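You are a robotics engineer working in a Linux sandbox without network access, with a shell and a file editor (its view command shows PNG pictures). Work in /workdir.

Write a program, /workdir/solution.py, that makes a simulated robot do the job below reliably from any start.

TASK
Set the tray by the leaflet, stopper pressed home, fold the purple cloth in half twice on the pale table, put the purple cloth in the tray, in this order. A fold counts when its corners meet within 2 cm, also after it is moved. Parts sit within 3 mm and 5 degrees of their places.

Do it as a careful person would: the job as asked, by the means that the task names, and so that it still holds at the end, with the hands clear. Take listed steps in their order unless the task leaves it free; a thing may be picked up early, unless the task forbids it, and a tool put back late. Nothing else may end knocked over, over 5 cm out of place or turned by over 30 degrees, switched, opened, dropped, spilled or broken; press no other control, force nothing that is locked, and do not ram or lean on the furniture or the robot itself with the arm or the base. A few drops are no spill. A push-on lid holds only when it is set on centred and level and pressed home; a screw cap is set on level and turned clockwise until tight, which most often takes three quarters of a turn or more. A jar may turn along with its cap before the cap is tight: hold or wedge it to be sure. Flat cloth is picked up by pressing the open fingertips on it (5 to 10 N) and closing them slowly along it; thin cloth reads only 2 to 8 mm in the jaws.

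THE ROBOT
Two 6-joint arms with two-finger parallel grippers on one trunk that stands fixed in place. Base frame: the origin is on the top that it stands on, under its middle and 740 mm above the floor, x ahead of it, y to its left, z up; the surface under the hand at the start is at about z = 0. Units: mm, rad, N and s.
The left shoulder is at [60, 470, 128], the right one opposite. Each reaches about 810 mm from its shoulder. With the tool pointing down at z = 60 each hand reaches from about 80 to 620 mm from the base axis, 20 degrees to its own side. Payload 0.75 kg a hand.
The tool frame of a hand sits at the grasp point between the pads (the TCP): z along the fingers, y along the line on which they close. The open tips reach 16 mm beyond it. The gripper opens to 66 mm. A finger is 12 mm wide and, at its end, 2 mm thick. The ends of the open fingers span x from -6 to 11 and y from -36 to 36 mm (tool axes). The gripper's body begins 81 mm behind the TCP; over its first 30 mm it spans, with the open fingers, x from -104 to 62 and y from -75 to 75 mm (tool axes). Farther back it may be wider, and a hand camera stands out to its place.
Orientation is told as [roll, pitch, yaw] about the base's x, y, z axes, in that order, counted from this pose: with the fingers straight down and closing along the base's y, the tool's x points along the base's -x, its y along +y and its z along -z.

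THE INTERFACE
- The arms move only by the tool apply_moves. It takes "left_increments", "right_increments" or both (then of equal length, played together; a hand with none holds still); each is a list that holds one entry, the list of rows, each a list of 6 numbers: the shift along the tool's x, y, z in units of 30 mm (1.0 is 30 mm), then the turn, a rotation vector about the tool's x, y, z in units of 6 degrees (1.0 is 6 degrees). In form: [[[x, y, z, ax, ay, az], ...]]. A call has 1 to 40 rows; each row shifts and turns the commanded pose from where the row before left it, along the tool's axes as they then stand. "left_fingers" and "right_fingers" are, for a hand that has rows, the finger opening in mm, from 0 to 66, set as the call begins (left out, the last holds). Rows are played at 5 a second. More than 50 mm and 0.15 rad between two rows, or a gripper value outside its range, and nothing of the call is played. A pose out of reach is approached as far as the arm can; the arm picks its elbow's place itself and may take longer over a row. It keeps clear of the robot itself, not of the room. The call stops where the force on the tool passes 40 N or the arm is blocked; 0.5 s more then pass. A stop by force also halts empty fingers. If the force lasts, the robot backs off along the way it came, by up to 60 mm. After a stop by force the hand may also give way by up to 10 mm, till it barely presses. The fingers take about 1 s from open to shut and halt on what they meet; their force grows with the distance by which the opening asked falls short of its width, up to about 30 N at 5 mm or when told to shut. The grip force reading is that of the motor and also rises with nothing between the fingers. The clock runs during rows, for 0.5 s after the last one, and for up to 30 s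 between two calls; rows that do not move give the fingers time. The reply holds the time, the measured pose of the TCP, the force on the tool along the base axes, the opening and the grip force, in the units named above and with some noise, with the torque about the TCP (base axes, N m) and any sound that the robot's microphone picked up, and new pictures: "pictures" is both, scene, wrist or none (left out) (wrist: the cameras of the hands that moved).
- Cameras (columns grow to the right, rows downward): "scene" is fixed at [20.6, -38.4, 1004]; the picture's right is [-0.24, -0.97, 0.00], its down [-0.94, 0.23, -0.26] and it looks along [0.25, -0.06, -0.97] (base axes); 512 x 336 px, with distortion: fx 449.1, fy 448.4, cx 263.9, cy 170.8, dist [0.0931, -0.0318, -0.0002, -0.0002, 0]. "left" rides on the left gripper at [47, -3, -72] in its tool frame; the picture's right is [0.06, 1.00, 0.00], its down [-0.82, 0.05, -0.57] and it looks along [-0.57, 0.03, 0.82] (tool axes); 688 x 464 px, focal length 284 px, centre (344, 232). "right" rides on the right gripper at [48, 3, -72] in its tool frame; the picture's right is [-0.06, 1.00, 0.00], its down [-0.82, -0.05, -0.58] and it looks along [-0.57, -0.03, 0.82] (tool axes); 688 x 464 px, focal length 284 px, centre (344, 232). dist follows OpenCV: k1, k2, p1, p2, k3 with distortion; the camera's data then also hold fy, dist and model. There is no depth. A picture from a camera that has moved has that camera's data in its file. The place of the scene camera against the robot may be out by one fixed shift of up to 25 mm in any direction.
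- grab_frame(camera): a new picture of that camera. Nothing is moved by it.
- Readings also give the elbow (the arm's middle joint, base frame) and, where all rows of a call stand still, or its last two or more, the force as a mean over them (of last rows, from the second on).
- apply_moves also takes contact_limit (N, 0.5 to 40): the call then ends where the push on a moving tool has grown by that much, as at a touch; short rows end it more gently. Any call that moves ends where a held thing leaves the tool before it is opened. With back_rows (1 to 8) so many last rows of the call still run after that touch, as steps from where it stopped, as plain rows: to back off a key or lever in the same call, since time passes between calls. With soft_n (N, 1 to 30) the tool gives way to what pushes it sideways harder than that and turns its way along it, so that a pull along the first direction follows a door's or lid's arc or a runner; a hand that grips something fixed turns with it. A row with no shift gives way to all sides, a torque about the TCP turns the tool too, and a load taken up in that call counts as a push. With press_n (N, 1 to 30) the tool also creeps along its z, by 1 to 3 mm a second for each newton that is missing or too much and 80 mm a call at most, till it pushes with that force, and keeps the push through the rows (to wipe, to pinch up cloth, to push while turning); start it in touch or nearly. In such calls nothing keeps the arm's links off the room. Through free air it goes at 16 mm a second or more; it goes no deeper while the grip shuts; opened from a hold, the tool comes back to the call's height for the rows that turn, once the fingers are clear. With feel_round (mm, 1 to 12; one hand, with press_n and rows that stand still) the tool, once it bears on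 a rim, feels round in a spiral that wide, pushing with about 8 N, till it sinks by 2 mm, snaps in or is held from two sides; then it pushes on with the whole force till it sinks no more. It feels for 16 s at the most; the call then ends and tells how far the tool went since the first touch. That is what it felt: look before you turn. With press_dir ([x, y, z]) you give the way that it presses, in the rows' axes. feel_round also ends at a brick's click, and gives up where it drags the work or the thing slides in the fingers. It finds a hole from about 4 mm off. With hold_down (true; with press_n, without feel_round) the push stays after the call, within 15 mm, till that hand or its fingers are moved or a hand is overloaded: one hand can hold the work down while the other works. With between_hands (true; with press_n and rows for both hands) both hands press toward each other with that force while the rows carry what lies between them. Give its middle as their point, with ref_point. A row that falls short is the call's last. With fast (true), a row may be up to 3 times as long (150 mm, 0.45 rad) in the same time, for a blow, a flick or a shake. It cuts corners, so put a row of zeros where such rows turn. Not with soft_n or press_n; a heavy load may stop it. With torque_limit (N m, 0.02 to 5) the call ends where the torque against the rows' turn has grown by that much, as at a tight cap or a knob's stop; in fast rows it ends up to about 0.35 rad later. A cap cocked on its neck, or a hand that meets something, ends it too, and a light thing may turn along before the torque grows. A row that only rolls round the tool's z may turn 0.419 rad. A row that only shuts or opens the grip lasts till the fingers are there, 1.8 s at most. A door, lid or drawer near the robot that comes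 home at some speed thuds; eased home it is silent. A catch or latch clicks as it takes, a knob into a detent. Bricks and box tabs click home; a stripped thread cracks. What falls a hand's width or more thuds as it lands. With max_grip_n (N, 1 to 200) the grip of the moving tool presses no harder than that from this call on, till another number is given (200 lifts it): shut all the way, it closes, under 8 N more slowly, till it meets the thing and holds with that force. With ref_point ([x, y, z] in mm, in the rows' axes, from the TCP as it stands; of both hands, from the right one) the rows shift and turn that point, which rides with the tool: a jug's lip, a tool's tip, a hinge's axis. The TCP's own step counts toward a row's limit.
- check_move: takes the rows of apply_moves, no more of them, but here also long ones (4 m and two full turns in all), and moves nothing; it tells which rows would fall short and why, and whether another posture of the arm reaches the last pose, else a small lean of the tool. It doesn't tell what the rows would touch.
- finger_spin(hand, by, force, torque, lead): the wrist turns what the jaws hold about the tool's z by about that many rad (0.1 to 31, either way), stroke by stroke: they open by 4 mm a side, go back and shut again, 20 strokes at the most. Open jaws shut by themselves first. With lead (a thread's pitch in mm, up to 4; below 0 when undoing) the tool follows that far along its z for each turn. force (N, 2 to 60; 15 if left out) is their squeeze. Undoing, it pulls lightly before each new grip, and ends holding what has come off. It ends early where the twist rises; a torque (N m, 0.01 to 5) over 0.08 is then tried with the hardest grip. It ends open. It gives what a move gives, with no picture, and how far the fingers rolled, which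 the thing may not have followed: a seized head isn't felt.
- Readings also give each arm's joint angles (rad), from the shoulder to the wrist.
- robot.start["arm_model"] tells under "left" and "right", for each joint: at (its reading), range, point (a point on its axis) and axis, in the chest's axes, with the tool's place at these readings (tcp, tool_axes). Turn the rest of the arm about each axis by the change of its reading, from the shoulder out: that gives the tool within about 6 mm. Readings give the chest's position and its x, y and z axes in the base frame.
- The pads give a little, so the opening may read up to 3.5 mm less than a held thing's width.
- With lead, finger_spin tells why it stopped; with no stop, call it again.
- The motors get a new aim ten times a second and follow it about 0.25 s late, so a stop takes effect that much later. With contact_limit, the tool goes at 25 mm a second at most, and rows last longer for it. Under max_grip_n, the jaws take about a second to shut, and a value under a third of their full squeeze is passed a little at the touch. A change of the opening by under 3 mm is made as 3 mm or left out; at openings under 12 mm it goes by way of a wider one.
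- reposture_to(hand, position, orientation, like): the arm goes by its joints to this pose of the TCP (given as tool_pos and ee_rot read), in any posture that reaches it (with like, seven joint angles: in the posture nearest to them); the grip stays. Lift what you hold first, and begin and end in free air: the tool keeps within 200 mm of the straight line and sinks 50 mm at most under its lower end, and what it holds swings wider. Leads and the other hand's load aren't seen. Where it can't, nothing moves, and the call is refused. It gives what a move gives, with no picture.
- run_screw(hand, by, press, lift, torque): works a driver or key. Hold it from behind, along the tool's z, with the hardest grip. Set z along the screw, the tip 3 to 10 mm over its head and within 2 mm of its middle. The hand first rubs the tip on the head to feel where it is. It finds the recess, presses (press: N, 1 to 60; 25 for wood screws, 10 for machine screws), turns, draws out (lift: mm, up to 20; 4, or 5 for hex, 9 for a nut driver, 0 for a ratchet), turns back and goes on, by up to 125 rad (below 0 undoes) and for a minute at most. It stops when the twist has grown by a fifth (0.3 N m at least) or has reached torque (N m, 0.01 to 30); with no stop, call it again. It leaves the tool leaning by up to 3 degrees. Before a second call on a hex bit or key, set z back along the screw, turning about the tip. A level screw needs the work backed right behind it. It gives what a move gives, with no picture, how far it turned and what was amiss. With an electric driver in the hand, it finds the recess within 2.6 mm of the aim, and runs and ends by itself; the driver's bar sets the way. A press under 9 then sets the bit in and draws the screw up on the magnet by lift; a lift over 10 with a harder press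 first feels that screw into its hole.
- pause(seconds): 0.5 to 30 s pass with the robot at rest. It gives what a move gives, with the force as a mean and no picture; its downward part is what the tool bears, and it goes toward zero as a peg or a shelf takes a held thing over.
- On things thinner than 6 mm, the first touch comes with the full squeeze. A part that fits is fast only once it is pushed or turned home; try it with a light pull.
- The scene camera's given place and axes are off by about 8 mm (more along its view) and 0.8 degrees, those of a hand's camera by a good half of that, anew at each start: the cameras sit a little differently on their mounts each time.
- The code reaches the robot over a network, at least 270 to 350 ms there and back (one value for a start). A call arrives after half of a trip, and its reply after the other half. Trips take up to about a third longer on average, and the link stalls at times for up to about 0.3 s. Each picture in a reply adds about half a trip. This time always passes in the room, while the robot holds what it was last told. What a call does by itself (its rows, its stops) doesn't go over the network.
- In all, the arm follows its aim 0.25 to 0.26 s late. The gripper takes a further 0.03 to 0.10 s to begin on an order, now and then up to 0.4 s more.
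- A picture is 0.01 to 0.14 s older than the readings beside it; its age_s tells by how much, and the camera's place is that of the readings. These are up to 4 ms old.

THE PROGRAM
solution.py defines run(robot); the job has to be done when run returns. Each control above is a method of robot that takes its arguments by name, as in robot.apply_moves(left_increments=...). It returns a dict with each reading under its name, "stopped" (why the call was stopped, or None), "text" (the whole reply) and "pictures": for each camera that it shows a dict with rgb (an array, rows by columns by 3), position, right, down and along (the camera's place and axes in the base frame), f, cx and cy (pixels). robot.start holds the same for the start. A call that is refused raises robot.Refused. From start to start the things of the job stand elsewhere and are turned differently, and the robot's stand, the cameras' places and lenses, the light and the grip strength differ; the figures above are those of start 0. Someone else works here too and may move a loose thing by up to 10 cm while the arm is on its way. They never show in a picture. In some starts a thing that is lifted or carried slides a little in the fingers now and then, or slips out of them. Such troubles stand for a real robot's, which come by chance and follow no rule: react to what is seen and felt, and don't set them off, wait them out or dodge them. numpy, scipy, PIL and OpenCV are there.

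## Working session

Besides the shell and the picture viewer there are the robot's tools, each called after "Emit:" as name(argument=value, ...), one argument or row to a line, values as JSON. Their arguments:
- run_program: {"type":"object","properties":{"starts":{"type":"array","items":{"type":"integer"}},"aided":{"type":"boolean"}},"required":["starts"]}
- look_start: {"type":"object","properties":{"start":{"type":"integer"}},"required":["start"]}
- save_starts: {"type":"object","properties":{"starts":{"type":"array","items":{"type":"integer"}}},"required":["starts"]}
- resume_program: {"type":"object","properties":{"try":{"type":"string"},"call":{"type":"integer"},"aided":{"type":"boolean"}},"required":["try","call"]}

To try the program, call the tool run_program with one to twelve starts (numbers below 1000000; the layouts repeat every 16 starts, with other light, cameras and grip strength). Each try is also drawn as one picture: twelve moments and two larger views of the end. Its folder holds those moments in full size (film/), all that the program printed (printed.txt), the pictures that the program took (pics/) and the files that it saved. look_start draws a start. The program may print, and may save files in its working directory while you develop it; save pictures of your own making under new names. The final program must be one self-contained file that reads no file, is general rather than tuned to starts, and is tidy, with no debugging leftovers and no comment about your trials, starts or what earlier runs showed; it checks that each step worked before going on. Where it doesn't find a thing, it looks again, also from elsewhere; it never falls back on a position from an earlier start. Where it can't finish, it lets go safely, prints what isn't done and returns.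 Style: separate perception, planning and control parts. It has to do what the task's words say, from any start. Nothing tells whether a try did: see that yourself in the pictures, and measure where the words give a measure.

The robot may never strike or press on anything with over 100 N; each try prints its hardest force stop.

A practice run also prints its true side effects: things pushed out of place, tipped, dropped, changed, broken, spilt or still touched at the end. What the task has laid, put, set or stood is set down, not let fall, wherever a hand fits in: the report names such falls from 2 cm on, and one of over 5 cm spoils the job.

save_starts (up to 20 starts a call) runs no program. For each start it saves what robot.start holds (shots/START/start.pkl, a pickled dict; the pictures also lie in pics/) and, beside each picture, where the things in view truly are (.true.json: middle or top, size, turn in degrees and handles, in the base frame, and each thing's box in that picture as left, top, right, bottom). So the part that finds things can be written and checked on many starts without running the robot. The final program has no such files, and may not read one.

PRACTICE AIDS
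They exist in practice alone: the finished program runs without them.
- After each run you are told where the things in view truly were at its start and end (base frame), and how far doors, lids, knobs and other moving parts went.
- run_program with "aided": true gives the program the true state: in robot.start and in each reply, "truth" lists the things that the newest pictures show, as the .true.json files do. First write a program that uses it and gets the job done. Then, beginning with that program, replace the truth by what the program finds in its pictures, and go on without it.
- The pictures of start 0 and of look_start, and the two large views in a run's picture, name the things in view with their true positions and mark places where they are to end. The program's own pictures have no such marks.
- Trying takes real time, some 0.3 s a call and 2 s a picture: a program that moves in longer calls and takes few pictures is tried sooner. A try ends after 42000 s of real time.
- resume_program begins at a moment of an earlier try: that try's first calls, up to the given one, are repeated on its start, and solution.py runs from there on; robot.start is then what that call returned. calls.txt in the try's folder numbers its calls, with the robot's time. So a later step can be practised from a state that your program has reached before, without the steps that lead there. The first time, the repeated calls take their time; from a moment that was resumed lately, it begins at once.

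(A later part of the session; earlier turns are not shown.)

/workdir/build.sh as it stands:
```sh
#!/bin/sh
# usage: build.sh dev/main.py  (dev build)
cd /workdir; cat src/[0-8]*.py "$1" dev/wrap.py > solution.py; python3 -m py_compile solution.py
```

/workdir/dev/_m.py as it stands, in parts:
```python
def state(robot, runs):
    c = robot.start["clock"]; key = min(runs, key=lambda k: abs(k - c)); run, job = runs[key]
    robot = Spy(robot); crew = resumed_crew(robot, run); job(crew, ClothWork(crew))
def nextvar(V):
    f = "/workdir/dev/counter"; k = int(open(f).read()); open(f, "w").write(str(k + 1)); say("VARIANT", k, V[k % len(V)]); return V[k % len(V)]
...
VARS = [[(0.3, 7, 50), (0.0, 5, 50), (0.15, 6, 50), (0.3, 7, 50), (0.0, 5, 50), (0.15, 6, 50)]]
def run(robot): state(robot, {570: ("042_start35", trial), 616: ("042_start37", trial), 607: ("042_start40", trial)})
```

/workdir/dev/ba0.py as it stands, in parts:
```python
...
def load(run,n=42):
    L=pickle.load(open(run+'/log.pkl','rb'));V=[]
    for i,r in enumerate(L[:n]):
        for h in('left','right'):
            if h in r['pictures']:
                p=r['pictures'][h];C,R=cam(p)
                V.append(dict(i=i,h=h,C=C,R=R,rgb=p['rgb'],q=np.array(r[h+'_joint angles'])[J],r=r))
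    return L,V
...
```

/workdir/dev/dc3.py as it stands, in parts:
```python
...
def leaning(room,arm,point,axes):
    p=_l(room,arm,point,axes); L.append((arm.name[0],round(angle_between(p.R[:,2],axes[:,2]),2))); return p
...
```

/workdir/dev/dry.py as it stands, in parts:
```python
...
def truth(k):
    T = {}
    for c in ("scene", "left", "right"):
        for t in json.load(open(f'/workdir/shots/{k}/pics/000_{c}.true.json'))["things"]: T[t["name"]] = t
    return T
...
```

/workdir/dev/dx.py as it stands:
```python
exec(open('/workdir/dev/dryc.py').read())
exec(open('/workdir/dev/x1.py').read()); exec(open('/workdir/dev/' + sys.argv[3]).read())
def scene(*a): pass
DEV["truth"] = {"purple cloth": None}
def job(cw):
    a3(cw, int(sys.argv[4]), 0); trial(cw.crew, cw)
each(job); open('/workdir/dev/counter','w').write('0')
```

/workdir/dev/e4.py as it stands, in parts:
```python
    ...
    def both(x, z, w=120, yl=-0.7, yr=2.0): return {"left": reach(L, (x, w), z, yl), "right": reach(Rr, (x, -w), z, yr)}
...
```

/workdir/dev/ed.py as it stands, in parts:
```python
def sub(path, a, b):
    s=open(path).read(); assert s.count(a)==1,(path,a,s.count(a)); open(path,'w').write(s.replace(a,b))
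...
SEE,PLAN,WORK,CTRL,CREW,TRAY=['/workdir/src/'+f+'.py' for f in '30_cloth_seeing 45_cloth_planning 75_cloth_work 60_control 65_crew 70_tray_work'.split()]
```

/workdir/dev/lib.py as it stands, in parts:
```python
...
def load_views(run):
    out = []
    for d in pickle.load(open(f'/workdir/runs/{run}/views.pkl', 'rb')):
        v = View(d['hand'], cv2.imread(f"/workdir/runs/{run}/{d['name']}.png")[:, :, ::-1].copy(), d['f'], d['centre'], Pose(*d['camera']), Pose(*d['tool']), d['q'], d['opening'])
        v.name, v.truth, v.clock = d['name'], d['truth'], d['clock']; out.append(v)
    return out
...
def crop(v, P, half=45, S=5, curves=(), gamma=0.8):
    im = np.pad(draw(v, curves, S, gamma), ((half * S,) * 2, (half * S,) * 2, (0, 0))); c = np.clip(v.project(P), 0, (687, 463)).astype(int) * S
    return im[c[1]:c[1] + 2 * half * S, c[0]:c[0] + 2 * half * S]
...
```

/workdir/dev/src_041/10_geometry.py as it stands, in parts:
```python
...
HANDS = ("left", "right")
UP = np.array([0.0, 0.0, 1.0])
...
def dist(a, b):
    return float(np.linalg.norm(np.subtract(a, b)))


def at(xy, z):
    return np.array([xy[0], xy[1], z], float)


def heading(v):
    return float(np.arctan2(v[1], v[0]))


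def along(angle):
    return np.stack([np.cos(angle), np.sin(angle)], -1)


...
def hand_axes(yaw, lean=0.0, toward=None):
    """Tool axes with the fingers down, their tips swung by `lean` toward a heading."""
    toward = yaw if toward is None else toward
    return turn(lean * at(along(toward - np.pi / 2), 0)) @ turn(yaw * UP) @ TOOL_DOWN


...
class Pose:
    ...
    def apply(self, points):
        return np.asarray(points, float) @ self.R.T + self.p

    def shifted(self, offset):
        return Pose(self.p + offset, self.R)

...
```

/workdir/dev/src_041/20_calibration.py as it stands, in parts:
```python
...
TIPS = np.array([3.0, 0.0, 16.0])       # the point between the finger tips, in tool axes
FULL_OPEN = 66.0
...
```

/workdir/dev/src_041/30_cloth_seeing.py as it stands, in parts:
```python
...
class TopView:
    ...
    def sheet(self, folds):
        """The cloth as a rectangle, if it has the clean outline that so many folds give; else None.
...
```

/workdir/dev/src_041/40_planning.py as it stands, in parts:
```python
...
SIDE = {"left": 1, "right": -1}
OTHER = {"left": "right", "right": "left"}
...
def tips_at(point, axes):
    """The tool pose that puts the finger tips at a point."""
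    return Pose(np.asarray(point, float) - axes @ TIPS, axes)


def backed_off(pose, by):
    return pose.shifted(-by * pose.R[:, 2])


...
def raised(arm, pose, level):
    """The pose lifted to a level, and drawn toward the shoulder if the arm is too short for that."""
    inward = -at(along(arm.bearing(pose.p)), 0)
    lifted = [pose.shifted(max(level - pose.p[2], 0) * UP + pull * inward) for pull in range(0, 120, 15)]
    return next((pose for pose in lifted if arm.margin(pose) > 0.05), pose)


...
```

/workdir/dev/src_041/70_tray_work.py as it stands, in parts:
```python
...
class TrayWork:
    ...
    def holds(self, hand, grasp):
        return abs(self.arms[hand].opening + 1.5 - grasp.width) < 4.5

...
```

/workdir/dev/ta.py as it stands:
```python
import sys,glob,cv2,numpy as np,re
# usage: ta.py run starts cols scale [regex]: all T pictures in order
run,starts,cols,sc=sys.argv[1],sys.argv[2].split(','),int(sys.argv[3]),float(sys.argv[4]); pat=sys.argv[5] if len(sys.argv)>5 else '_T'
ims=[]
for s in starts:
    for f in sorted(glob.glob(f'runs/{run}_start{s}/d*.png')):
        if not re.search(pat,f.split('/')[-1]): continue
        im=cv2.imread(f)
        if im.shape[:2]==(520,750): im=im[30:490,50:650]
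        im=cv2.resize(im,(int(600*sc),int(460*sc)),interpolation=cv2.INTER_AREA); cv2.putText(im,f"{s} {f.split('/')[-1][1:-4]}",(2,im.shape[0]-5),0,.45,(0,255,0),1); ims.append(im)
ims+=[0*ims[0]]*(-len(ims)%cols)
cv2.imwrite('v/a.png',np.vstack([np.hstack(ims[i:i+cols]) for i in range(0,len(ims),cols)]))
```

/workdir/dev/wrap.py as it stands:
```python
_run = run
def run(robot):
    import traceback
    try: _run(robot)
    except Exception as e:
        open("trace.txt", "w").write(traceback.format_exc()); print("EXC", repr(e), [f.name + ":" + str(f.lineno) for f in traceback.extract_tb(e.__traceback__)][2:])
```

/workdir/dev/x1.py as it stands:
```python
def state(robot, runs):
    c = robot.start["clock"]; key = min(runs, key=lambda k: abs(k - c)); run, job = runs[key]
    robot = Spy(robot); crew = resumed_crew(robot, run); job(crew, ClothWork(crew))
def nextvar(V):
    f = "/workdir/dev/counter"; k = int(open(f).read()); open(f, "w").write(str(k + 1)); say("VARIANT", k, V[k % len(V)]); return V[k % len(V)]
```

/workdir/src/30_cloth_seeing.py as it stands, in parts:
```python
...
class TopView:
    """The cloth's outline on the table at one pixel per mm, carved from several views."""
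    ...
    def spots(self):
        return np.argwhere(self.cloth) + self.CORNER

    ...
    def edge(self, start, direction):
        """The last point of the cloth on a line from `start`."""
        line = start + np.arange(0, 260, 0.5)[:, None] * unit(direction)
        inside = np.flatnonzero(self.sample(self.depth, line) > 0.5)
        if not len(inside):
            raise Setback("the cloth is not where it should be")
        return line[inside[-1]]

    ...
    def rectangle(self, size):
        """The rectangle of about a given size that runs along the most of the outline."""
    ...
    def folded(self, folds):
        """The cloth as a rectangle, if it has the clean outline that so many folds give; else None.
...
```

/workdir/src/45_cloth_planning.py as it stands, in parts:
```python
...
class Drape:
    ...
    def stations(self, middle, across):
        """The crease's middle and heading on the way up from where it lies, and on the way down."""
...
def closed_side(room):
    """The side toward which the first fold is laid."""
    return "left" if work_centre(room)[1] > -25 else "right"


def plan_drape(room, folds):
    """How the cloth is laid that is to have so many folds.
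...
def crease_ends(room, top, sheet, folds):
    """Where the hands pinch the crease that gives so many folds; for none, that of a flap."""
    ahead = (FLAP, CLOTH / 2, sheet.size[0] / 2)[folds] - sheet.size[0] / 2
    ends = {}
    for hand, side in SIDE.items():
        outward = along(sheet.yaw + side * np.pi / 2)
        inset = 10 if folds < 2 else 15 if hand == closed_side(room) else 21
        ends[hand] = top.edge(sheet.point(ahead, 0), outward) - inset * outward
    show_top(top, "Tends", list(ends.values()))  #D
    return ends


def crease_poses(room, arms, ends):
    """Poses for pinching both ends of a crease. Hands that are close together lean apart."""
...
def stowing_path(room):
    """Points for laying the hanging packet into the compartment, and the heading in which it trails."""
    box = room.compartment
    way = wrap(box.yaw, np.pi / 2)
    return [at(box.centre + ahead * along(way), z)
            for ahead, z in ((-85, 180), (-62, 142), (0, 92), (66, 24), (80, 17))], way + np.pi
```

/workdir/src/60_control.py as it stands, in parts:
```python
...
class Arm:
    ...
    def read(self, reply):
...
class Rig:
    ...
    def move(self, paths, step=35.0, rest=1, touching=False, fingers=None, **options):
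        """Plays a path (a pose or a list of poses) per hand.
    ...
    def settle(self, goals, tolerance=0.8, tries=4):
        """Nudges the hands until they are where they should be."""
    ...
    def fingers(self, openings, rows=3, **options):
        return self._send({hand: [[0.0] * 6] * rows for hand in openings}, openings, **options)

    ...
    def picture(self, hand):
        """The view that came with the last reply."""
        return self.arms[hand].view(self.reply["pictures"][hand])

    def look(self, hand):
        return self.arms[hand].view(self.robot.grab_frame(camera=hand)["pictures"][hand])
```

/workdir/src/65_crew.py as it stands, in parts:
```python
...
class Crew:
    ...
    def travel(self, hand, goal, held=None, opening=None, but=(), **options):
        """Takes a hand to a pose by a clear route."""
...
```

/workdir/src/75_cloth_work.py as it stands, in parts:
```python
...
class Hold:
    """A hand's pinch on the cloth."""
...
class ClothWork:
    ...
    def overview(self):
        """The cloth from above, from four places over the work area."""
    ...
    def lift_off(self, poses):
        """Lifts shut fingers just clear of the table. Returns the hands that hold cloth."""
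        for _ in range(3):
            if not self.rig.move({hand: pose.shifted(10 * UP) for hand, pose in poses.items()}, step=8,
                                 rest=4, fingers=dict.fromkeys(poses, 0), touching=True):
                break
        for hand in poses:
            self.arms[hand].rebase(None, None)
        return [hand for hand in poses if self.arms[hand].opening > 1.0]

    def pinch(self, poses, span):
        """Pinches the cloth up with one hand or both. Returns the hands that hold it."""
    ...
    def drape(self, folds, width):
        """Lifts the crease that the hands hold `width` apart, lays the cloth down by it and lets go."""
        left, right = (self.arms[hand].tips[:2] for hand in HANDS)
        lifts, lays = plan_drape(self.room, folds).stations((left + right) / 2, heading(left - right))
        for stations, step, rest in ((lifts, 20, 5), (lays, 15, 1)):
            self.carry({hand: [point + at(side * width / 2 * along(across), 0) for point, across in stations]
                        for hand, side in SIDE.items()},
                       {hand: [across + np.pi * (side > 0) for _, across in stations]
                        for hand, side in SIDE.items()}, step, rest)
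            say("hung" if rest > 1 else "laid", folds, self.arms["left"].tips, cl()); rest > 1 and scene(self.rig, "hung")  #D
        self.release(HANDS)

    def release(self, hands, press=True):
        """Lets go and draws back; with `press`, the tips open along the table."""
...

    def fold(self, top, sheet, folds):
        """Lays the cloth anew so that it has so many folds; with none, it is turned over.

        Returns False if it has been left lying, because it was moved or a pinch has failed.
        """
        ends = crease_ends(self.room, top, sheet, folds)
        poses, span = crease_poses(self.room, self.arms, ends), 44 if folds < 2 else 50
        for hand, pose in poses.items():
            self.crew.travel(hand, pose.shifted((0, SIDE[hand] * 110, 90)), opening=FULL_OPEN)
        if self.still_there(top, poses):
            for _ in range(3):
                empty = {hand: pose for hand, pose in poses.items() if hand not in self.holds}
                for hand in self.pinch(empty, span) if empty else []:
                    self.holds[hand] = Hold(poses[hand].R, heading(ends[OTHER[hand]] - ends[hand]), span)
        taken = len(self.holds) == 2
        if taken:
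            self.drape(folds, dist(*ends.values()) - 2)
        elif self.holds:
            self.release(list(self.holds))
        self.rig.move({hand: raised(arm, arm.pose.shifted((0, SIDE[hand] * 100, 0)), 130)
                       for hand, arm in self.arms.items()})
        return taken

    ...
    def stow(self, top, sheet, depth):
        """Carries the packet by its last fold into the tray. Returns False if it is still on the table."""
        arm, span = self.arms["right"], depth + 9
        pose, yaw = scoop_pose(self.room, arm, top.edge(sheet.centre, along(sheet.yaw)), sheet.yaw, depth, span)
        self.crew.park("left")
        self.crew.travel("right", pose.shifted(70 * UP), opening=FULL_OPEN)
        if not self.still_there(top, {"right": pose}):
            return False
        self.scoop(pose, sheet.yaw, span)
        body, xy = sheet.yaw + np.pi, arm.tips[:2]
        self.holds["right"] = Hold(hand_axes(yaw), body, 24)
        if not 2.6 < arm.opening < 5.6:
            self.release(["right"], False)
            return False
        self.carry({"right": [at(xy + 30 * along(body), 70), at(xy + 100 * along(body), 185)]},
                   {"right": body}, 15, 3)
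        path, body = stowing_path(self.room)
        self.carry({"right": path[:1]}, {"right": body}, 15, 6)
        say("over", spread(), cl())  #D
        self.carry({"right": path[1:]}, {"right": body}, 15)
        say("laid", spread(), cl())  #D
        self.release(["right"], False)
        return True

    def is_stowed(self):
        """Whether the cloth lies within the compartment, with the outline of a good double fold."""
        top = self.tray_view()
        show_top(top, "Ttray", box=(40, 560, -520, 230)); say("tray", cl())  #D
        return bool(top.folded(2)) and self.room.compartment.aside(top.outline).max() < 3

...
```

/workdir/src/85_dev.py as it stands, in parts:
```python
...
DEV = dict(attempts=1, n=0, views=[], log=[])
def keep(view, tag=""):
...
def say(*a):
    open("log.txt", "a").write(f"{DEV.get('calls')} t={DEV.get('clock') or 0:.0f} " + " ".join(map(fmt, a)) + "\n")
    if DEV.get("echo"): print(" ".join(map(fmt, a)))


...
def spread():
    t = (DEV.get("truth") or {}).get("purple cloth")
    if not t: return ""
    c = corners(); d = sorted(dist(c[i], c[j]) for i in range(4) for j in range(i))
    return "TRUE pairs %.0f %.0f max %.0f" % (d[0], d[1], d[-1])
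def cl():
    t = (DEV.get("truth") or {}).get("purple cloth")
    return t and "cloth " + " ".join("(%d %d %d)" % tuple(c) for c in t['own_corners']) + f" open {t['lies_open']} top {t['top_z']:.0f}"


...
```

Emit:
resume_program(
  try="042_start35",
  call=233,
  aided=true,
)

```text
start 35: the program ran to its end; ended at 776 s after 70 calls; force stops 1, the hardest at 50 N; side effects: none; picture: runs/045_start35/film.png
truly, at the start (base frame, mm): compress tray middle [347.0, -368.0, 11.0], turned -87.0 degrees; teal flask middle [365.0, 183.0, 44.0], turned 147.0 degrees; dipping bowl middle [443.0, 32.0, 21.0], turned 80.0 degrees; cork stopper middle [338.0, 238.0, 21.0], turned -93.0 degrees; purple cloth middle [350.0, 4.0, 19.0], its own corners [[378.0, 50.0, 1.0], [365.0, -74.0, 1.0], [311.0, 62.0, 22.0], [327.0, 128.0, 2.0]], 23% lying open; pale table top [335.0, -60.0, 0.0], turned -90.0 degrees; tray top [344.0, -323.0, 8.0], turned -87.0 degrees; small board middle [328.0, 239.0, 10.0], turned -93.0 degrees; leaflet middle [616.0, -51.0, 133.0], turned -92.0 degrees; yellow t-shirt middle [323.0, 445.0, 35.0], its own corners (two of the hem, then the upper outer ends) [[262.0, 443.0, 2.0], [320.0, 448.0, 1.0], [357.0, 352.0, 1.0], [280.0, 516.0, 1.0]], the middle of its top edge [407.0, 431.0, 2.0], 19% lying open
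truly, at the end (base frame, mm): compress tray middle [347.0, -368.0, 11.0], turned -87.0 degrees; teal flask middle [406.0, -466.0, 44.0], turned 42.0 degrees; dipping bowl middle [309.0, -472.0, 29.0], turned 66.0 degrees; cork stopper middle [406.0, -466.0, 81.0], turned 164.0 degrees; purple cloth middle [268.0, 50.0, 5.0], its own corners [[127.0, 33.0, 1.0], [130.0, 34.0, 2.0], [397.0, -6.0, 2.0], [401.0, -10.0, 1.0]], 41% lying open; pale table top [335.0, -60.0, 0.0], turned -90.0 degrees; tray top [344.0, -323.0, 8.0], turned -87.0 degrees; small board middle [327.0, 240.0, 10.0], turned -93.0 degrees; yellow t-shirt middle [323.0, 445.0, 35.0], its own corners (two of the hem, then the upper outer ends) [[262.0, 443.0, 2.0], [320.0, 448.0, 1.0], [357.0, 352.0, 1.0], [280.0, 516.0, 1.0]], the middle of its top edge [407.0, 431.0, 2.0], 19% lying open; leaflet middle [616.0, -51.0, 133.0], turned -92.0 degrees
EXC Setback('a move was cut short: stopped in row 5 (left hand): the force on the tool passed its limit at 50 N (the readings are from after the stop) (hand on the other arm); the commanded pose is now the measured one') ['state:2606', 'trial:2620', 'move:1683']
```

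```bash
cd /workdir && cut -c1-150 runs/045_start35/log.txt | grep -v overview; python3 dev/ta.py 045 35 5 0.5 '_one|Tover'
```

```text
None t=570 VARIANT 0 ((0.3 7 50) (0 5 50) (0.15 6 50) (0.3 7 50) (0 5 50) (0.15 6 50))
2 t=575 sheet 1 [270 28.3] [4.0 -2.0] -2.71 0.86 [-1.4 0.4 4.3 4.5] [4.4 2.7 3.8 2.3] TRUE pairs 2 2 max 291
5 t=592 TRY 0.3 7 50
10 t=605 pinch (left) 50 (([0.6 -1.3 2.2] 7.7)) 8.1 (3.6) (3.2)
11 t=605 one cloth (125 -19 1) (126 -16 2) (412 -27 2) (414 -31 1) open 0.47 top 22
17 t=621 sheet 1 [274 32] [-10.0 5.0] -5.86 0.485 [13.6 4.4 7.2 21.7] [12.2 4.0 15.4 9.3] TRUE pairs 4 4 max 290
20 t=639 TRY 0 5 50
26 t=653 pinch (left) 50 (([0.9 -1.2 0.3] 7.4)) 8.1 (3.2) (2.8)
27 t=653 one cloth (129 0 1) (132 3 2) (403 -7 3) (407 -12 1) open 0.43 top 38
33 t=669 sheet 1 [247 23.7] [4.5 0.5] 12.4 0.343 [1.3 58 76 2.3] [39 58 52 1.5] TRUE pairs 4 6 max 279
36 t=686 TRY 0.15 6 50
43 t=701 pinch (left) 50 (([-0.2 -0.6 1.1] 7.7)) 8.1 (2.4) (2.4)
44 t=701 one cloth (124 15 1) (128 17 2) (403 -8 2) (407 -13 1) open 0.42 top 35
50 t=717 sheet 1 [261 30] [-23.5 1.5] 10.7 0.429 [1.7 34 61 1.7] [31 44 38 1.4] TRUE pairs 4 6 max 284
53 t=734 TRY 0.3 7 50
60 t=750 pinch (left) 50 (([1.3 -1.6 2.1] 7.6)) 8 (2.8) (2.4)
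61 t=750 one cloth (128 34 1) (132 36 2) (395 1 2) (399 -4 1) open 0.4 top 33
67 t=767 sheet 1 [247 30] [-7.0 2.0] 11.4 0.415 [2.2 52 86 1.9] [35 71 56 1.7] TRUE pairs 3 6 max 277
70 t=776   [stop] stopped in row 5 (left hand): the force on the tool passed its limit at 50 N (the readings are from after the stop) (hand on the oth
```

View /workdir/v/a.png

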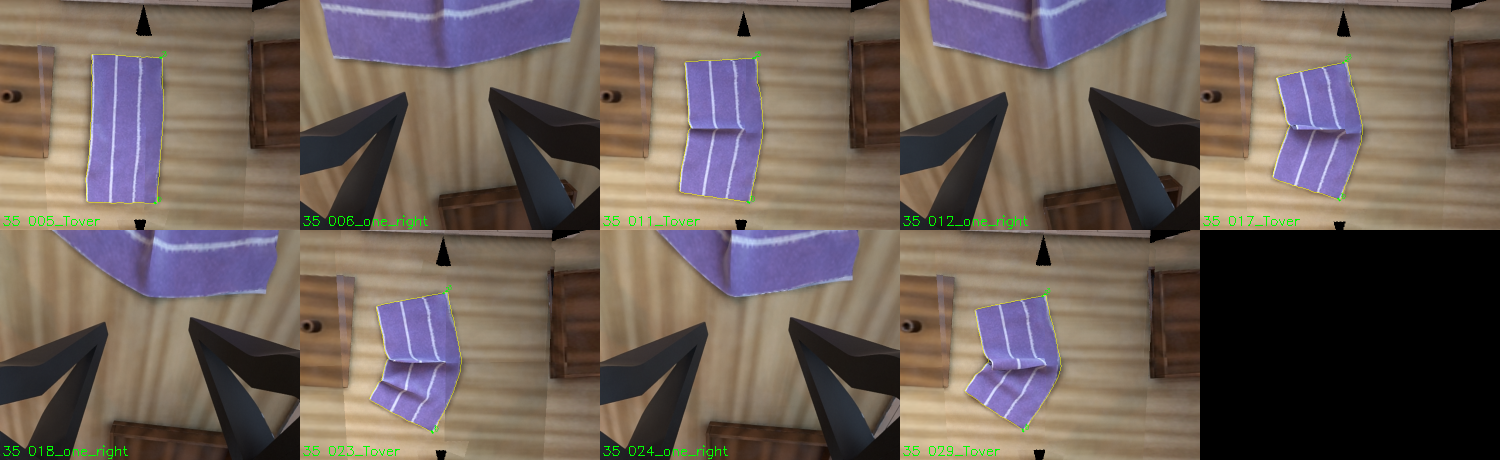

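```bash
cd /workdir
cat > dev/x6.py <<'E'
def trial(crew, cw):
    lift, lean2, inset, z = nextvar(VARS); span = 50
    rig, arms, room = cw.rig, cw.arms, cw.room
    top = cw.overview(); sheet = top.folded(1) or top.rectangle(np.array([290, 145.])); c = closed_side(room); o = OTHER[c]
    ends = {}
    for hand, side in SIDE.items():
        outward = along(sheet.yaw + side * np.pi / 2); ends[hand] = top.edge(sheet.centre, outward) - (8 if hand == c else inset) * outward
    poses = crease_poses(room, arms, ends)
    hold = lambda h: cw.holds.update({h: Hold(poses[h].R, heading(ends[OTHER[h]] - ends[h]), span)})
    for hand, pose in poses.items(): crew.travel(hand, pose.shifted((0, SIDE[hand] * 110, 90)), opening=FULL_OPEN)
    rig.move({h: p.shifted((60 if h == c else 70) * UP) for h, p in poses.items()})
    cw.pinch({c: poses[c]}, 50); keep(rig.look(o), "one"); say("one", cl())
    yaw = poses[c].yaw; poses[c] = tips_at(at(ends[c], lift), hand_axes(yaw, lean2, yaw + np.pi)); hold(c)
    rig.move({c: poses[c], o: poses[o].shifted(70 * UP)}, step=10, fingers={o: 66}, pictures="wrist"); keep(rig.picture(o), "tent"); keep(rig.picture(c), "tent"); say("tent", arms[c].opening, cl())
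    po = poses[o].shifted(z * UP)
    rig.move({o: po}, step=15); rig.settle({o: po}, 1.0, 2); keep(rig.look(o), "down"); say("down", arms[o].tips, cl())
    rig.fingers({o: 0}, rows=2); say("shut", arms[o].opening); cw.lift_off({o: po})
    hold(o); keep(rig.look(o), "two"); say("two", arms[o].opening, cl())
    cw.drape(2, dist(*ends.values()) - 2)
    rig.move({hand: raised(arm, arm.pose.shifted((0, SIDE[hand] * 100, 0)), 130) for hand, arm in arms.items()})
    cw.overview().folded(2)
VARS = [(32, 0.5, 22, 22), (32, 0.5, 22, 22), (45, 0.3, 24, 17)]
def run(robot): state(robot, {570: ("042_start35", trial), 616: ("042_start37", trial), 607: ("042_start40", trial)})
E
python3 dev/dx.py "range(16)" q x6.py 1 2>&1 | tail -16; cat dev/x1.py dev/x6.py > dev/_m.py; ./build.sh dev/_m.py
```

```text
0 ok None [275. -35.] 387 [50, 20] []
1 ok None [275.  -5.] 394 [44, 31] []
2 ok None [275.  -5.] 398 [50, 40] []
3 ok None [275. -10.] 401 [49, 39] []
4 ok None [275. -50.] 380 [44, 27] []
5 ok None [275. -55.] 387 [50, 23] []
6 ok None [275.   5.] 395 [50, 26] []
7 ok None [275.  20.] 390 [44, 27] []
8 ok None [275.   0.] 397 [49, 45] []
9 ok None [275.  20.] 400 [49, 30] []
10 ok None [275. -10.] 391 [46, 30] []
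11 ok None [275.  10.] 396 [50, 42] []
12 ok None [275. -60.] 389 [48, 29] []
13 ok None [275.   0.] 392 [44, 34] []
14 ok None [270.6 -10. ] 397 [50, 16] []
15 ok None [275. -10.] 393 [50, 34] []
```

Emit:
resume_program(
  try="042_start35",
  call=233,
  aided=true,
)

```text
start 35: the program ran to its end; ended at 645 s after 28 calls; force stops 0; side effects: none; picture: runs/046_start35/film.png
truly, at the start (base frame, mm): compress tray middle [347.0, -368.0, 11.0], turned -87.0 degrees; teal flask middle [365.0, 183.0, 44.0], turned 147.0 degrees; dipping bowl middle [443.0, 32.0, 21.0], turned 80.0 degrees; cork stopper middle [338.0, 238.0, 21.0], turned -93.0 degrees; purple cloth middle [350.0, 4.0, 19.0], its own corners [[378.0, 50.0, 1.0], [365.0, -74.0, 1.0], [311.0, 62.0, 22.0], [327.0, 128.0, 2.0]], 23% lying open; pale table top [335.0, -60.0, 0.0], turned -90.0 degrees; tray top [344.0, -323.0, 8.0], turned -87.0 degrees; small board middle [328.0, 239.0, 10.0], turned -93.0 degrees; leaflet middle [616.0, -51.0, 133.0], turned -92.0 degrees; yellow t-shirt middle [323.0, 445.0, 35.0], its own corners (two of the hem, then the upper outer ends) [[262.0, 443.0, 2.0], [320.0, 448.0, 1.0], [357.0, 352.0, 1.0], [280.0, 516.0, 1.0]], the middle of its top edge [407.0, 431.0, 2.0], 19% lying open
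truly, at the end (base frame, mm): compress tray middle [347.0, -368.0, 11.0], turned -87.0 degrees; teal flask middle [406.0, -466.0, 44.0], turned 42.0 degrees; dipping bowl middle [309.0, -472.0, 29.0], turned 66.0 degrees; cork stopper middle [406.0, -466.0, 81.0], turned 164.0 degrees; purple cloth middle [337.0, -64.0, 4.0], its own corners [[268.0, -141.0, 1.0], [273.0, -139.0, 3.0], [286.0, -138.0, 1.0], [276.0, -140.0, 1.0]], 26% lying open; pale table top [335.0, -60.0, 0.0], turned -90.0 degrees; tray top [344.0, -323.0, 8.0], turned -87.0 degrees; small board middle [327.0, 240.0, 10.0], turned -93.0 degrees; leaflet middle [616.0, -51.0, 133.0], turned -92.0 degrees; yellow t-shirt middle [323.0, 445.0, 35.0], its own corners (two of the hem, then the upper outer ends) [[262.0, 443.0, 2.0], [320.0, 448.0, 1.0], [357.0, 352.0, 1.0], [280.0, 516.0, 1.0]], the middle of its top edge [407.0, 431.0, 2.0], 19% lying open
```

```bash
cd /workdir && cut -c1-150 runs/046_start35/log.txt | grep -v overview; python3 dev/ta.py 046 35 4 0.6 '_one|tent|down|two|Tover|hung'
```

```text
None t=570 VARIANT 0 (32 0.5 22 22)
2 t=575 sheet 1 [270 28.3] [4.0 -2.0] -2.71 0.859 [-1.3 0.3 4.9 4.5] [4.4 2.6 3.8 2.2] TRUE pairs 2 2 max 291
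10 t=605 pinch (left) 50 (([0.3 -1.3 2.1] 7)) 8 (3.2) (3.2)
11 t=605 one cloth (125 -20 1) (127 -17 2) (412 -25 2) (413 -29 1) open 0.47 top 23
12 t=608 tent 3.2 cloth (136 -14 1) (138 -11 2) (405 -21 2) (407 -25 1) open 0.43 top 59
16 t=612 down [268 -23.7 22.5] cloth (136 -14 1) (139 -11 2) (405 -21 2) (406 -25 1) open 0.43 top 59
17 t=615 shut 2.8
19 t=617 two 2.8 cloth (141 -17 1) (146 -15 2) (399 -23 2) (400 -27 1) open 0.41 top 59
20 t=622 holding ((left 3.2 13.7) (right 2.8 29.5))
20 t=622 hung 2 [214 -3.5 161] cloth (218 -130 34) (219 -126 44) (245 -119 42) (246 -121 37) open 0.08 top 186
22 t=628 holding ((left 3.2 15.1) (right 2.8 29.7))
22 t=628 laid 2 [412 -5.5 6.3] cloth (283 -136 1) (290 -134 3) (301 -133 1) (291 -134 1) open 0.23 top 29
28 t=645 sheet 2 [336 -64] [8.0 1.5] 4.43 0.907 [7.9 4.9 1.4 3.0] [3.3 1.8 2.8 2.8] TRUE pairs 4 6 max 18
```

View /workdir/v/a.png

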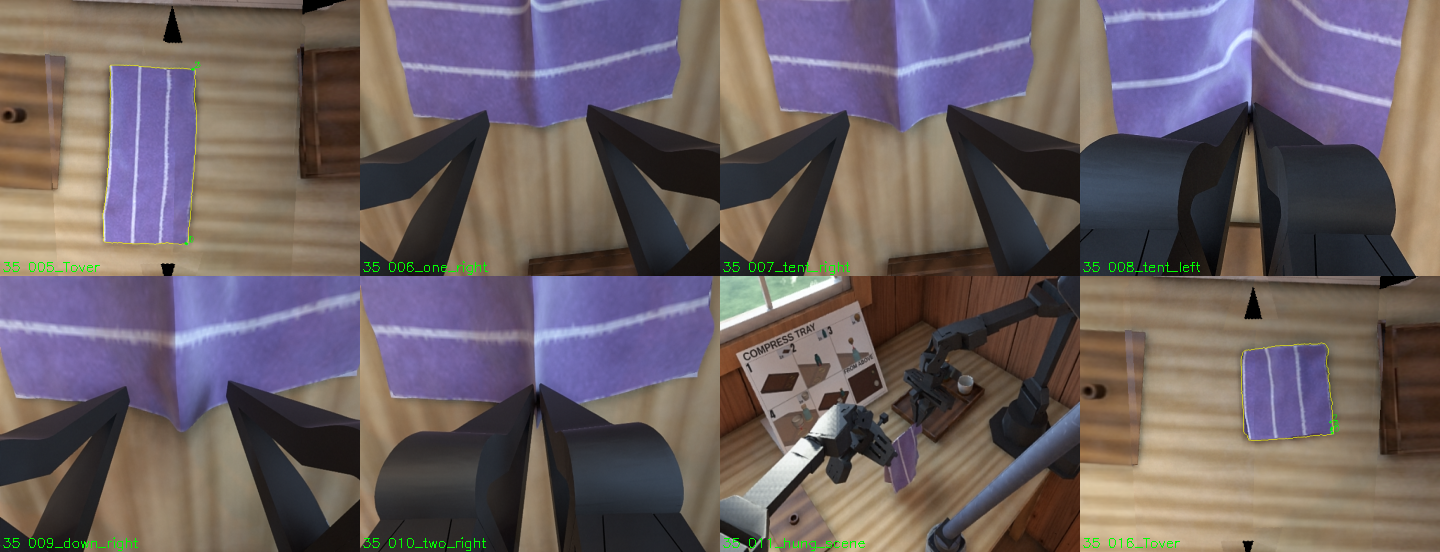

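```bash
cd /workdir && cat > dev/f3.py <<'E'
exec(open('/workdir/dev/lib.py').read())
ims=[]
for run in sys.argv[1:]:
    vs=[v for v in load_views(run) if '_over' in v.name][-4:]
    c=at(TopView(vs).spots.mean(0),3); print(vs[-1].truth['purple cloth']['top_z'])
    ims+=[crop(v,c,100,2,[np.array([p]) for p in v.truth['purple cloth']['own_corners']]) for v in vs]
sheet(ims,4)
E
python3 dev/f3.py 046_start35 042_start43 042_start44
```

```text
20.0
26.0
16.0
```

View /workdir/v/a.png

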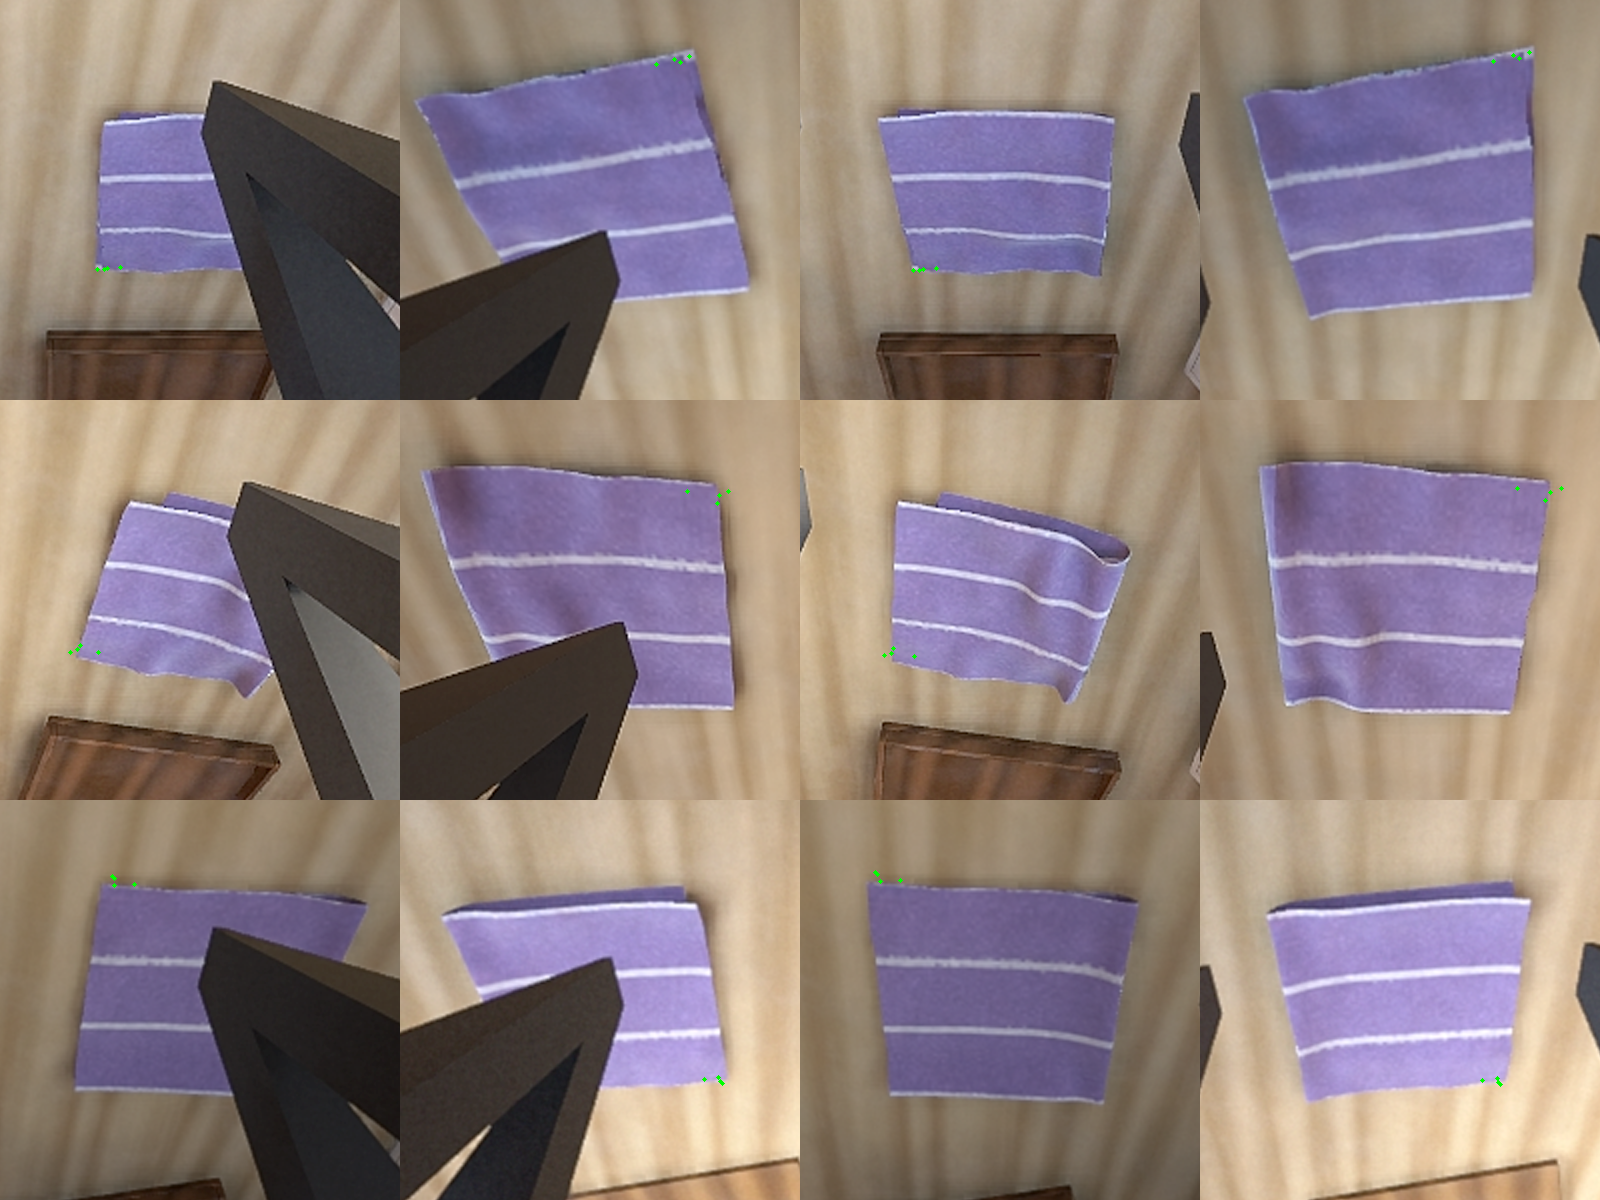

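```bash
cd /workdir && cat dev/ed.py && cat > /tmp/e.py <<'E'
exec(open('dev/ed.py').read())
sub(WORK, '''        lifts, lays = plan_drape(self.room, folds).stations((left + right) / 2, heading(left - right))
''', '''        plan = plan_drape(self.room, folds)
        lifts, lays = plan.stations((left + right) / 2, heading(left - right))
''')
sub(WORK, '''        self.release(HANDS)

''', '''        self.stroke_down(HANDS, heading(plan.end - plan.start))

    def stroke_down(self, hands, way):
        """Lets go of a crease that has been laid, and strokes it flat toward a heading."""
        opening, far, rise = DEV.get("stroke", (14, 36, 2))  #D
        self.rig.fingers(dict.fromkeys(hands, opening), rows=2)
        self.rig.move({hand: leaning(self.room, self.arms[hand], self.arms[hand].tips + at(far * along(way), rise),
                                     self.arms[hand].pose.R) for hand in hands}, step=10, touching=True)
        self.rig.move({hand: raised(self.arms[hand], backed_off(self.arms[hand].pose, 70), 0)
                       for hand in hands}, step=20)
        self.holds = {}

''')
sub(WORK, '''            for _ in range(3):
                empty = {hand: pose for hand, pose in poses.items() if hand not in self.holds}
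                for hand in self.pinch(empty, span) if empty else []:
                    self.holds[hand] = Hold(poses[hand].R, heading(ends[OTHER[hand]] - ends[hand]), span)
''', '''            taken = self.take_crease(poses) if folds < 2 else self.take_ridge(poses)
            self.holds = {hand: Hold(axes, heading(ends[OTHER[hand]] - ends[hand]), 44)
                          for hand, axes in taken.items()}
''')
sub(WORK, '''        poses, span = crease_poses(self.room, self.arms, ends), 44 if folds < 2 else 50
''', '''        poses = crease_poses(self.room, self.arms, ends)
''')
sub(WORK, '''    def fold(self, top, sheet, folds):''', '''    def take_crease(self, poses):
        """Pinches a single layer with both hands. Returns the axes of those that hold it."""
        holding = self.pinch(poses, 44)
        if len(holding) < 2:
            holding += self.pinch({hand: pose for hand, pose in poses.items() if hand not in holding}, 48)
        return {hand: poses[hand].R for hand in holding}

    def take_ridge(self, poses):
        """Takes two layers with both hands. Returns the axes of those that hold them.

        Only where the layers are joined does a pinch get both. Lifted there, they rise into a
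        ridge, which the other hand clamps clear of the table.
        """
        first = closed_side(self.room)
        second, yaw = OTHER[first], poses[first].yaw
        if not (self.pinch({first: poses[first]}, 50) or self.pinch({first: poses[first]}, 50)):
            return {}
        lifted = tips_at(poses[first].apply(TIPS) + 34 * UP, hand_axes(yaw, 0.5, yaw + np.pi))
        clamp = {second: poses[second].shifted(18 * UP)}
        self.rig.move({first: lifted}, step=10)
        keep(self.rig.look(second), "tent"); say("tent", self.arms[first].opening, cl())  #D
        self.rig.move(clamp, step=15)
        self.rig.settle(clamp, 1.5, 2)
        self.rig.fingers({second: 0}, rows=2)
        return {first: lifted.R, **{hand: poses[hand].R for hand in self.lift_off(clamp)}}

    def fold(self, top, sheet, folds):''')
sub(WORK, '''        say("laid", spread(), cl())  #D
        self.release(["right"], False)
''', '''        say("laid", spread(), cl())  #D
        self.stroke_down(["right"], body + np.pi)
''')
sub(PLAN, "15 if hand == closed_side(room) else 21", "8 if hand == closed_side(room) else 23")
sub(PLAN, "((-85, 180), (-62, 142), (0, 92), (66, 24), (80, 17))", "((-85, 180), (-62, 142), (-5, 92), (48, 26), (62, 16))")
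E
python3 /tmp/e.py
cat > dev/x6.py <<'E'
def trial(crew, cw):
    DEV["stroke"] = nextvar(VARS)
    top = cw.overview(); sheet = top.folded(1) or top.rectangle(np.array([290, 145.]))
    cw.fold(top, sheet, 2)
    top = cw.overview(); sheet = top.folded(2)
VARS = [(14, 36, 2), (14, 36, 2), (14, 36, 6)]
def run(robot): state(robot, {570: ("042_start35", trial), 616: ("042_start37", trial), 607: ("042_start40", trial)})
E
python3 dev/dx.py "range(16)" q x6.py 1 2>&1 | tail -16 | cut -c1-200; cat dev/x1.py dev/x6.py > dev/_m.py; ./build.sh dev/_m.py; grep "tray\|laid\|over \|sheet 2" runs/042_start44/log.txt | tail -6 | cut -c1-200; python3 -c "
import pickle;d=pickle.load(open('runs/042_start44/room.pkl','rb'));print(d['tray'])"; grep -n "def compartment" -A6 src/40_planning.py
```

```text
def sub(path, a, b):
    s=open(path).read(); assert s.count(a)==1,(path,a,s.count(a)); open(path,'w').write(s.replace(a,b))
def cut(path, a, b, new):
    s=open(path).read(); i=s.index(a); j=s.index(b,i); open(path,'w').write(s[:i]+new+s[j:])
SEE,PLAN,WORK,CTRL,CREW,TRAY=['/workdir/src/'+f+'.py' for f in '30_cloth_seeing 45_cloth_planning 75_cloth_work 60_control 65_crew 70_tray_work'.split()]
0 ok None [275. -35.] 383 [48, 20] []
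1 ok None [275.  -5.] 397 [48, 31] []
2 ok None [275.  -5.] 397 [48, 36] []
3 ok None [275. -10.] 398 [48, 37] []
4 ok None [275. -50.] 382 [48, 20] []
5 ok None [275. -55.] 386 [49, 23] []
6 ok None [275.   5.] 394 [48, 23] []
7 ok None [275.  20.] 391 [48, 21] []
8 ok None [275.   0.] 396 [48, 30] []
9 ok None [275.  20.] 399 [48, 34] []
10 ok None [275. -10.] 394 [49, 30] []
11 ok None [275.  10.] 393 [48, 28] []
12 ok None [275. -60.] 388 [47, 34] []
13 ok None [275.   0.] 395 [48, 34] []
14 ok None [270.6 -10. ] 396 [48, 9] []
15 ok None [275. -10.] 392 [48, 34] []
229 t=571 sheet 2 [333 -63] [6.0 2.0] 1.15 0.941 [4.6 1.9 7.4 6.7] [1.6 2.5 2.3 1.4] TRUE pairs 2 4 max 14
249 t=623 over TRUE pairs 5 8 max 24 cloth (238 -320 48) (251 -323 52) (227 -324 52) (230 -322 49) open 0.08 top 196
250 t=628 laid TRUE pairs 2 4 max 12 cloth (267 -311 9) (275 -315 9) (268 -305 9) (267 -307 9) open 0.24 top 35
255 t=641 tray cloth (267 -311 9) (275 -315 9) (267 -304 9) (266 -307 9) open 0.27 top 24
255 t=641 sheet 2 [349 -358] [14.0 11.0] 15 0.79 [-1.8 4.9 8.6 1.2] [4.8 4.1 2.5 3.2] TRUE pairs 3 4 max 14
267 t=686 END (folding the cloth and putting it in the tray) TRUE pairs 3 4 max 14 cloth (267 -311 9) (275 -315 9) (267 -304 9) (266 -307 9) open 0.27 top 24
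((300, 210, 22), array([ 335.05 , -411.125]), np.float64(-1.2692304763960307))
59:    def compartment(self):
60-        """The tray's large compartment, which is for the cloth."""
61-        return Slab((198, 198, TRAY_FLOOR), self.tray.point(-45, 0), self.tray.yaw)
62-
63-    def may_hold(self, points):
64-        """Whether a part can be at these points."""
65-        return ((self.leaflet.distance(points) > 5) & (np.hypot(*points.T[:2]) > 58)
```

```bash
cd /workdir && cat > /tmp/e.py <<'E'
exec(open('dev/ed.py').read())
sub(PLAN, "((-85, 180), (-62, 142), (-5, 92), (48, 26), (62, 16))", "((-88, 180), (-66, 142), (-12, 92), (40, 28), (54, 16))")
sub(WORK, "(14, 36, 2)", "(12, 30, 3)")
E
python3 /tmp/e.py
cat > dev/x6.py <<'E'
def trial(crew, cw):
    DEV["stroke"] = nextvar(VARS)
    top = cw.overview(); sheet = top.folded(1) or top.rectangle(np.array([290, 145.]))
    cw.fold(top, sheet, 2)
    top = cw.overview(); sheet = top.folded(2) or top.rectangle(np.array([145, 145.]))
    cw.stow(top, sheet, 26) and cw.is_stowed()
VARS = [(12, 30, 3)]
def run(robot): state(robot, {570: ("042_start35", trial), 616: ("042_start37", trial), 607: ("042_start40", trial)})
E
python3 dev/dx.py "[3,4]" q x6.py 1 2>&1 | tail -16 | cut -c1-200; cat dev/x1.py dev/x6.py > dev/_m.py; ./build.sh dev/_m.py
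```

```text
3 ok None [275. -10.] 570 [48, 7] [['trial', 'stow', 'stroke_down', ('right', 'tray', array([ 428., -318.,   19.]))]]
4 ok None [275. -50.] 561 [48, 7] [['trial', 'stow', 'stroke_down', ('right', 'tray', array([ 369., -344.,   19.]))]]
```

Emit:
resume_program(
  try="042_start35",
  call=233,
  aided=true,
)

```text
start 35: the program ran to its end; ended at 649 s after 27 calls; force stops 0; side effects: none; picture: runs/047_start35/film.png
truly, at the start (base frame, mm): compress tray middle [347.0, -368.0, 11.0], turned -87.0 degrees; teal flask middle [365.0, 183.0, 44.0], turned 147.0 degrees; dipping bowl middle [443.0, 32.0, 21.0], turned 80.0 degrees; cork stopper middle [338.0, 238.0, 21.0], turned -93.0 degrees; purple cloth middle [350.0, 4.0, 19.0], its own corners [[378.0, 50.0, 1.0], [365.0, -74.0, 1.0], [311.0, 62.0, 22.0], [327.0, 128.0, 2.0]], 23% lying open; pale table top [335.0, -60.0, 0.0], turned -90.0 degrees; tray top [344.0, -323.0, 8.0], turned -87.0 degrees; small board middle [328.0, 239.0, 10.0], turned -93.0 degrees; leaflet middle [616.0, -51.0, 133.0], turned -92.0 degrees; yellow t-shirt middle [323.0, 445.0, 35.0], its own corners (two of the hem, then the upper outer ends) [[262.0, 443.0, 2.0], [320.0, 448.0, 1.0], [357.0, 352.0, 1.0], [280.0, 516.0, 1.0]], the middle of its top edge [407.0, 431.0, 2.0], 19% lying open
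truly, at the end (base frame, mm): compress tray middle [347.0, -368.0, 11.0], turned -87.0 degrees; teal flask middle [406.0, -466.0, 44.0], turned 42.0 degrees; dipping bowl middle [309.0, -472.0, 29.0], turned 66.0 degrees; cork stopper middle [406.0, -466.0, 81.0], turned 164.0 degrees; purple cloth middle [379.0, -61.0, 4.0], its own corners [[311.0, -134.0, 2.0], [314.0, -132.0, 3.0], [320.0, -135.0, 1.0], [309.0, -123.0, 1.0]], 25% lying open; pale table top [335.0, -60.0, 0.0], turned -90.0 degrees; tray top [344.0, -323.0, 8.0], turned -87.0 degrees; yellow t-shirt middle [323.0, 445.0, 35.0], its own corners (two of the hem, then the upper outer ends) [[262.0, 443.0, 2.0], [320.0, 448.0, 1.0], [357.0, 352.0, 1.0], [280.0, 516.0, 1.0]], the middle of its top edge [407.0, 431.0, 2.0], 19% lying open; small board middle [327.0, 240.0, 10.0], turned -93.0 degrees; leaflet middle [616.0, -51.0, 133.0], turned -92.0 degrees
EXC Setback('the right hand cannot reach [451. -57.  87.]') ['state:2642', 'trial:2650', 'stow:2491', 'travel:1792', 'route:1291']
```

```bash
cd /workdir && cut -c1-150 runs/047_start35/log.txt | grep -v "step\|changed"; python3 dev/ta.py 047 35 4 0.6 'tent|Tover|Ttray|scoop|look'
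```

```text
None t=570 VARIANT 0 (12 30 3)
2 t=575 overview cloth (123 -32 1) (124 -30 2) (414 -41 2) (414 -43 1) open 0.49 top 13
2 t=575 sheet 1 [270 28.3] [4.0 -2.0] -2.71 0.856 [-1.4 1.3 4.3 4.5] [4.4 3.2 3.7 2.4] TRUE pairs 2 2 max 291
12 t=608 pinch (left) 50 (([1.0 -1.7 2.2] 8.8)) 8 (3.6) (3.6)
14 t=610 tent 3.6 cloth (136 -15 1) (138 -13 2) (403 -22 2) (404 -26 1) open 0.43 top 59
18 t=621 holding ((left 3.6 7) (right 3.2 30))
18 t=621 hung 2 [215 -3.5 161] cloth (225 -129 39) (220 -124 46) (232 -135 45) (234 -131 41) open 0.09 top 187
20 t=627 holding ((left 3.6 7.4) (right 3.2 30.3))
20 t=627 laid 2 [411 -6.1 6.4] cloth (295 -137 2) (301 -135 4) (304 -136 1) (292 -125 1) open 0.23 top 31
26 t=644 overview cloth (311 -134 2) (314 -132 3) (320 -135 1) (309 -123 1) open 0.25 top 21
26 t=644 sheet 2 [381 -63] [7.5 2.5] 2.01 0.917 [5.7 8.6 3.7 4.3] [2.1 2.3 2.1 2.7] TRUE pairs 4 7 max 16
```

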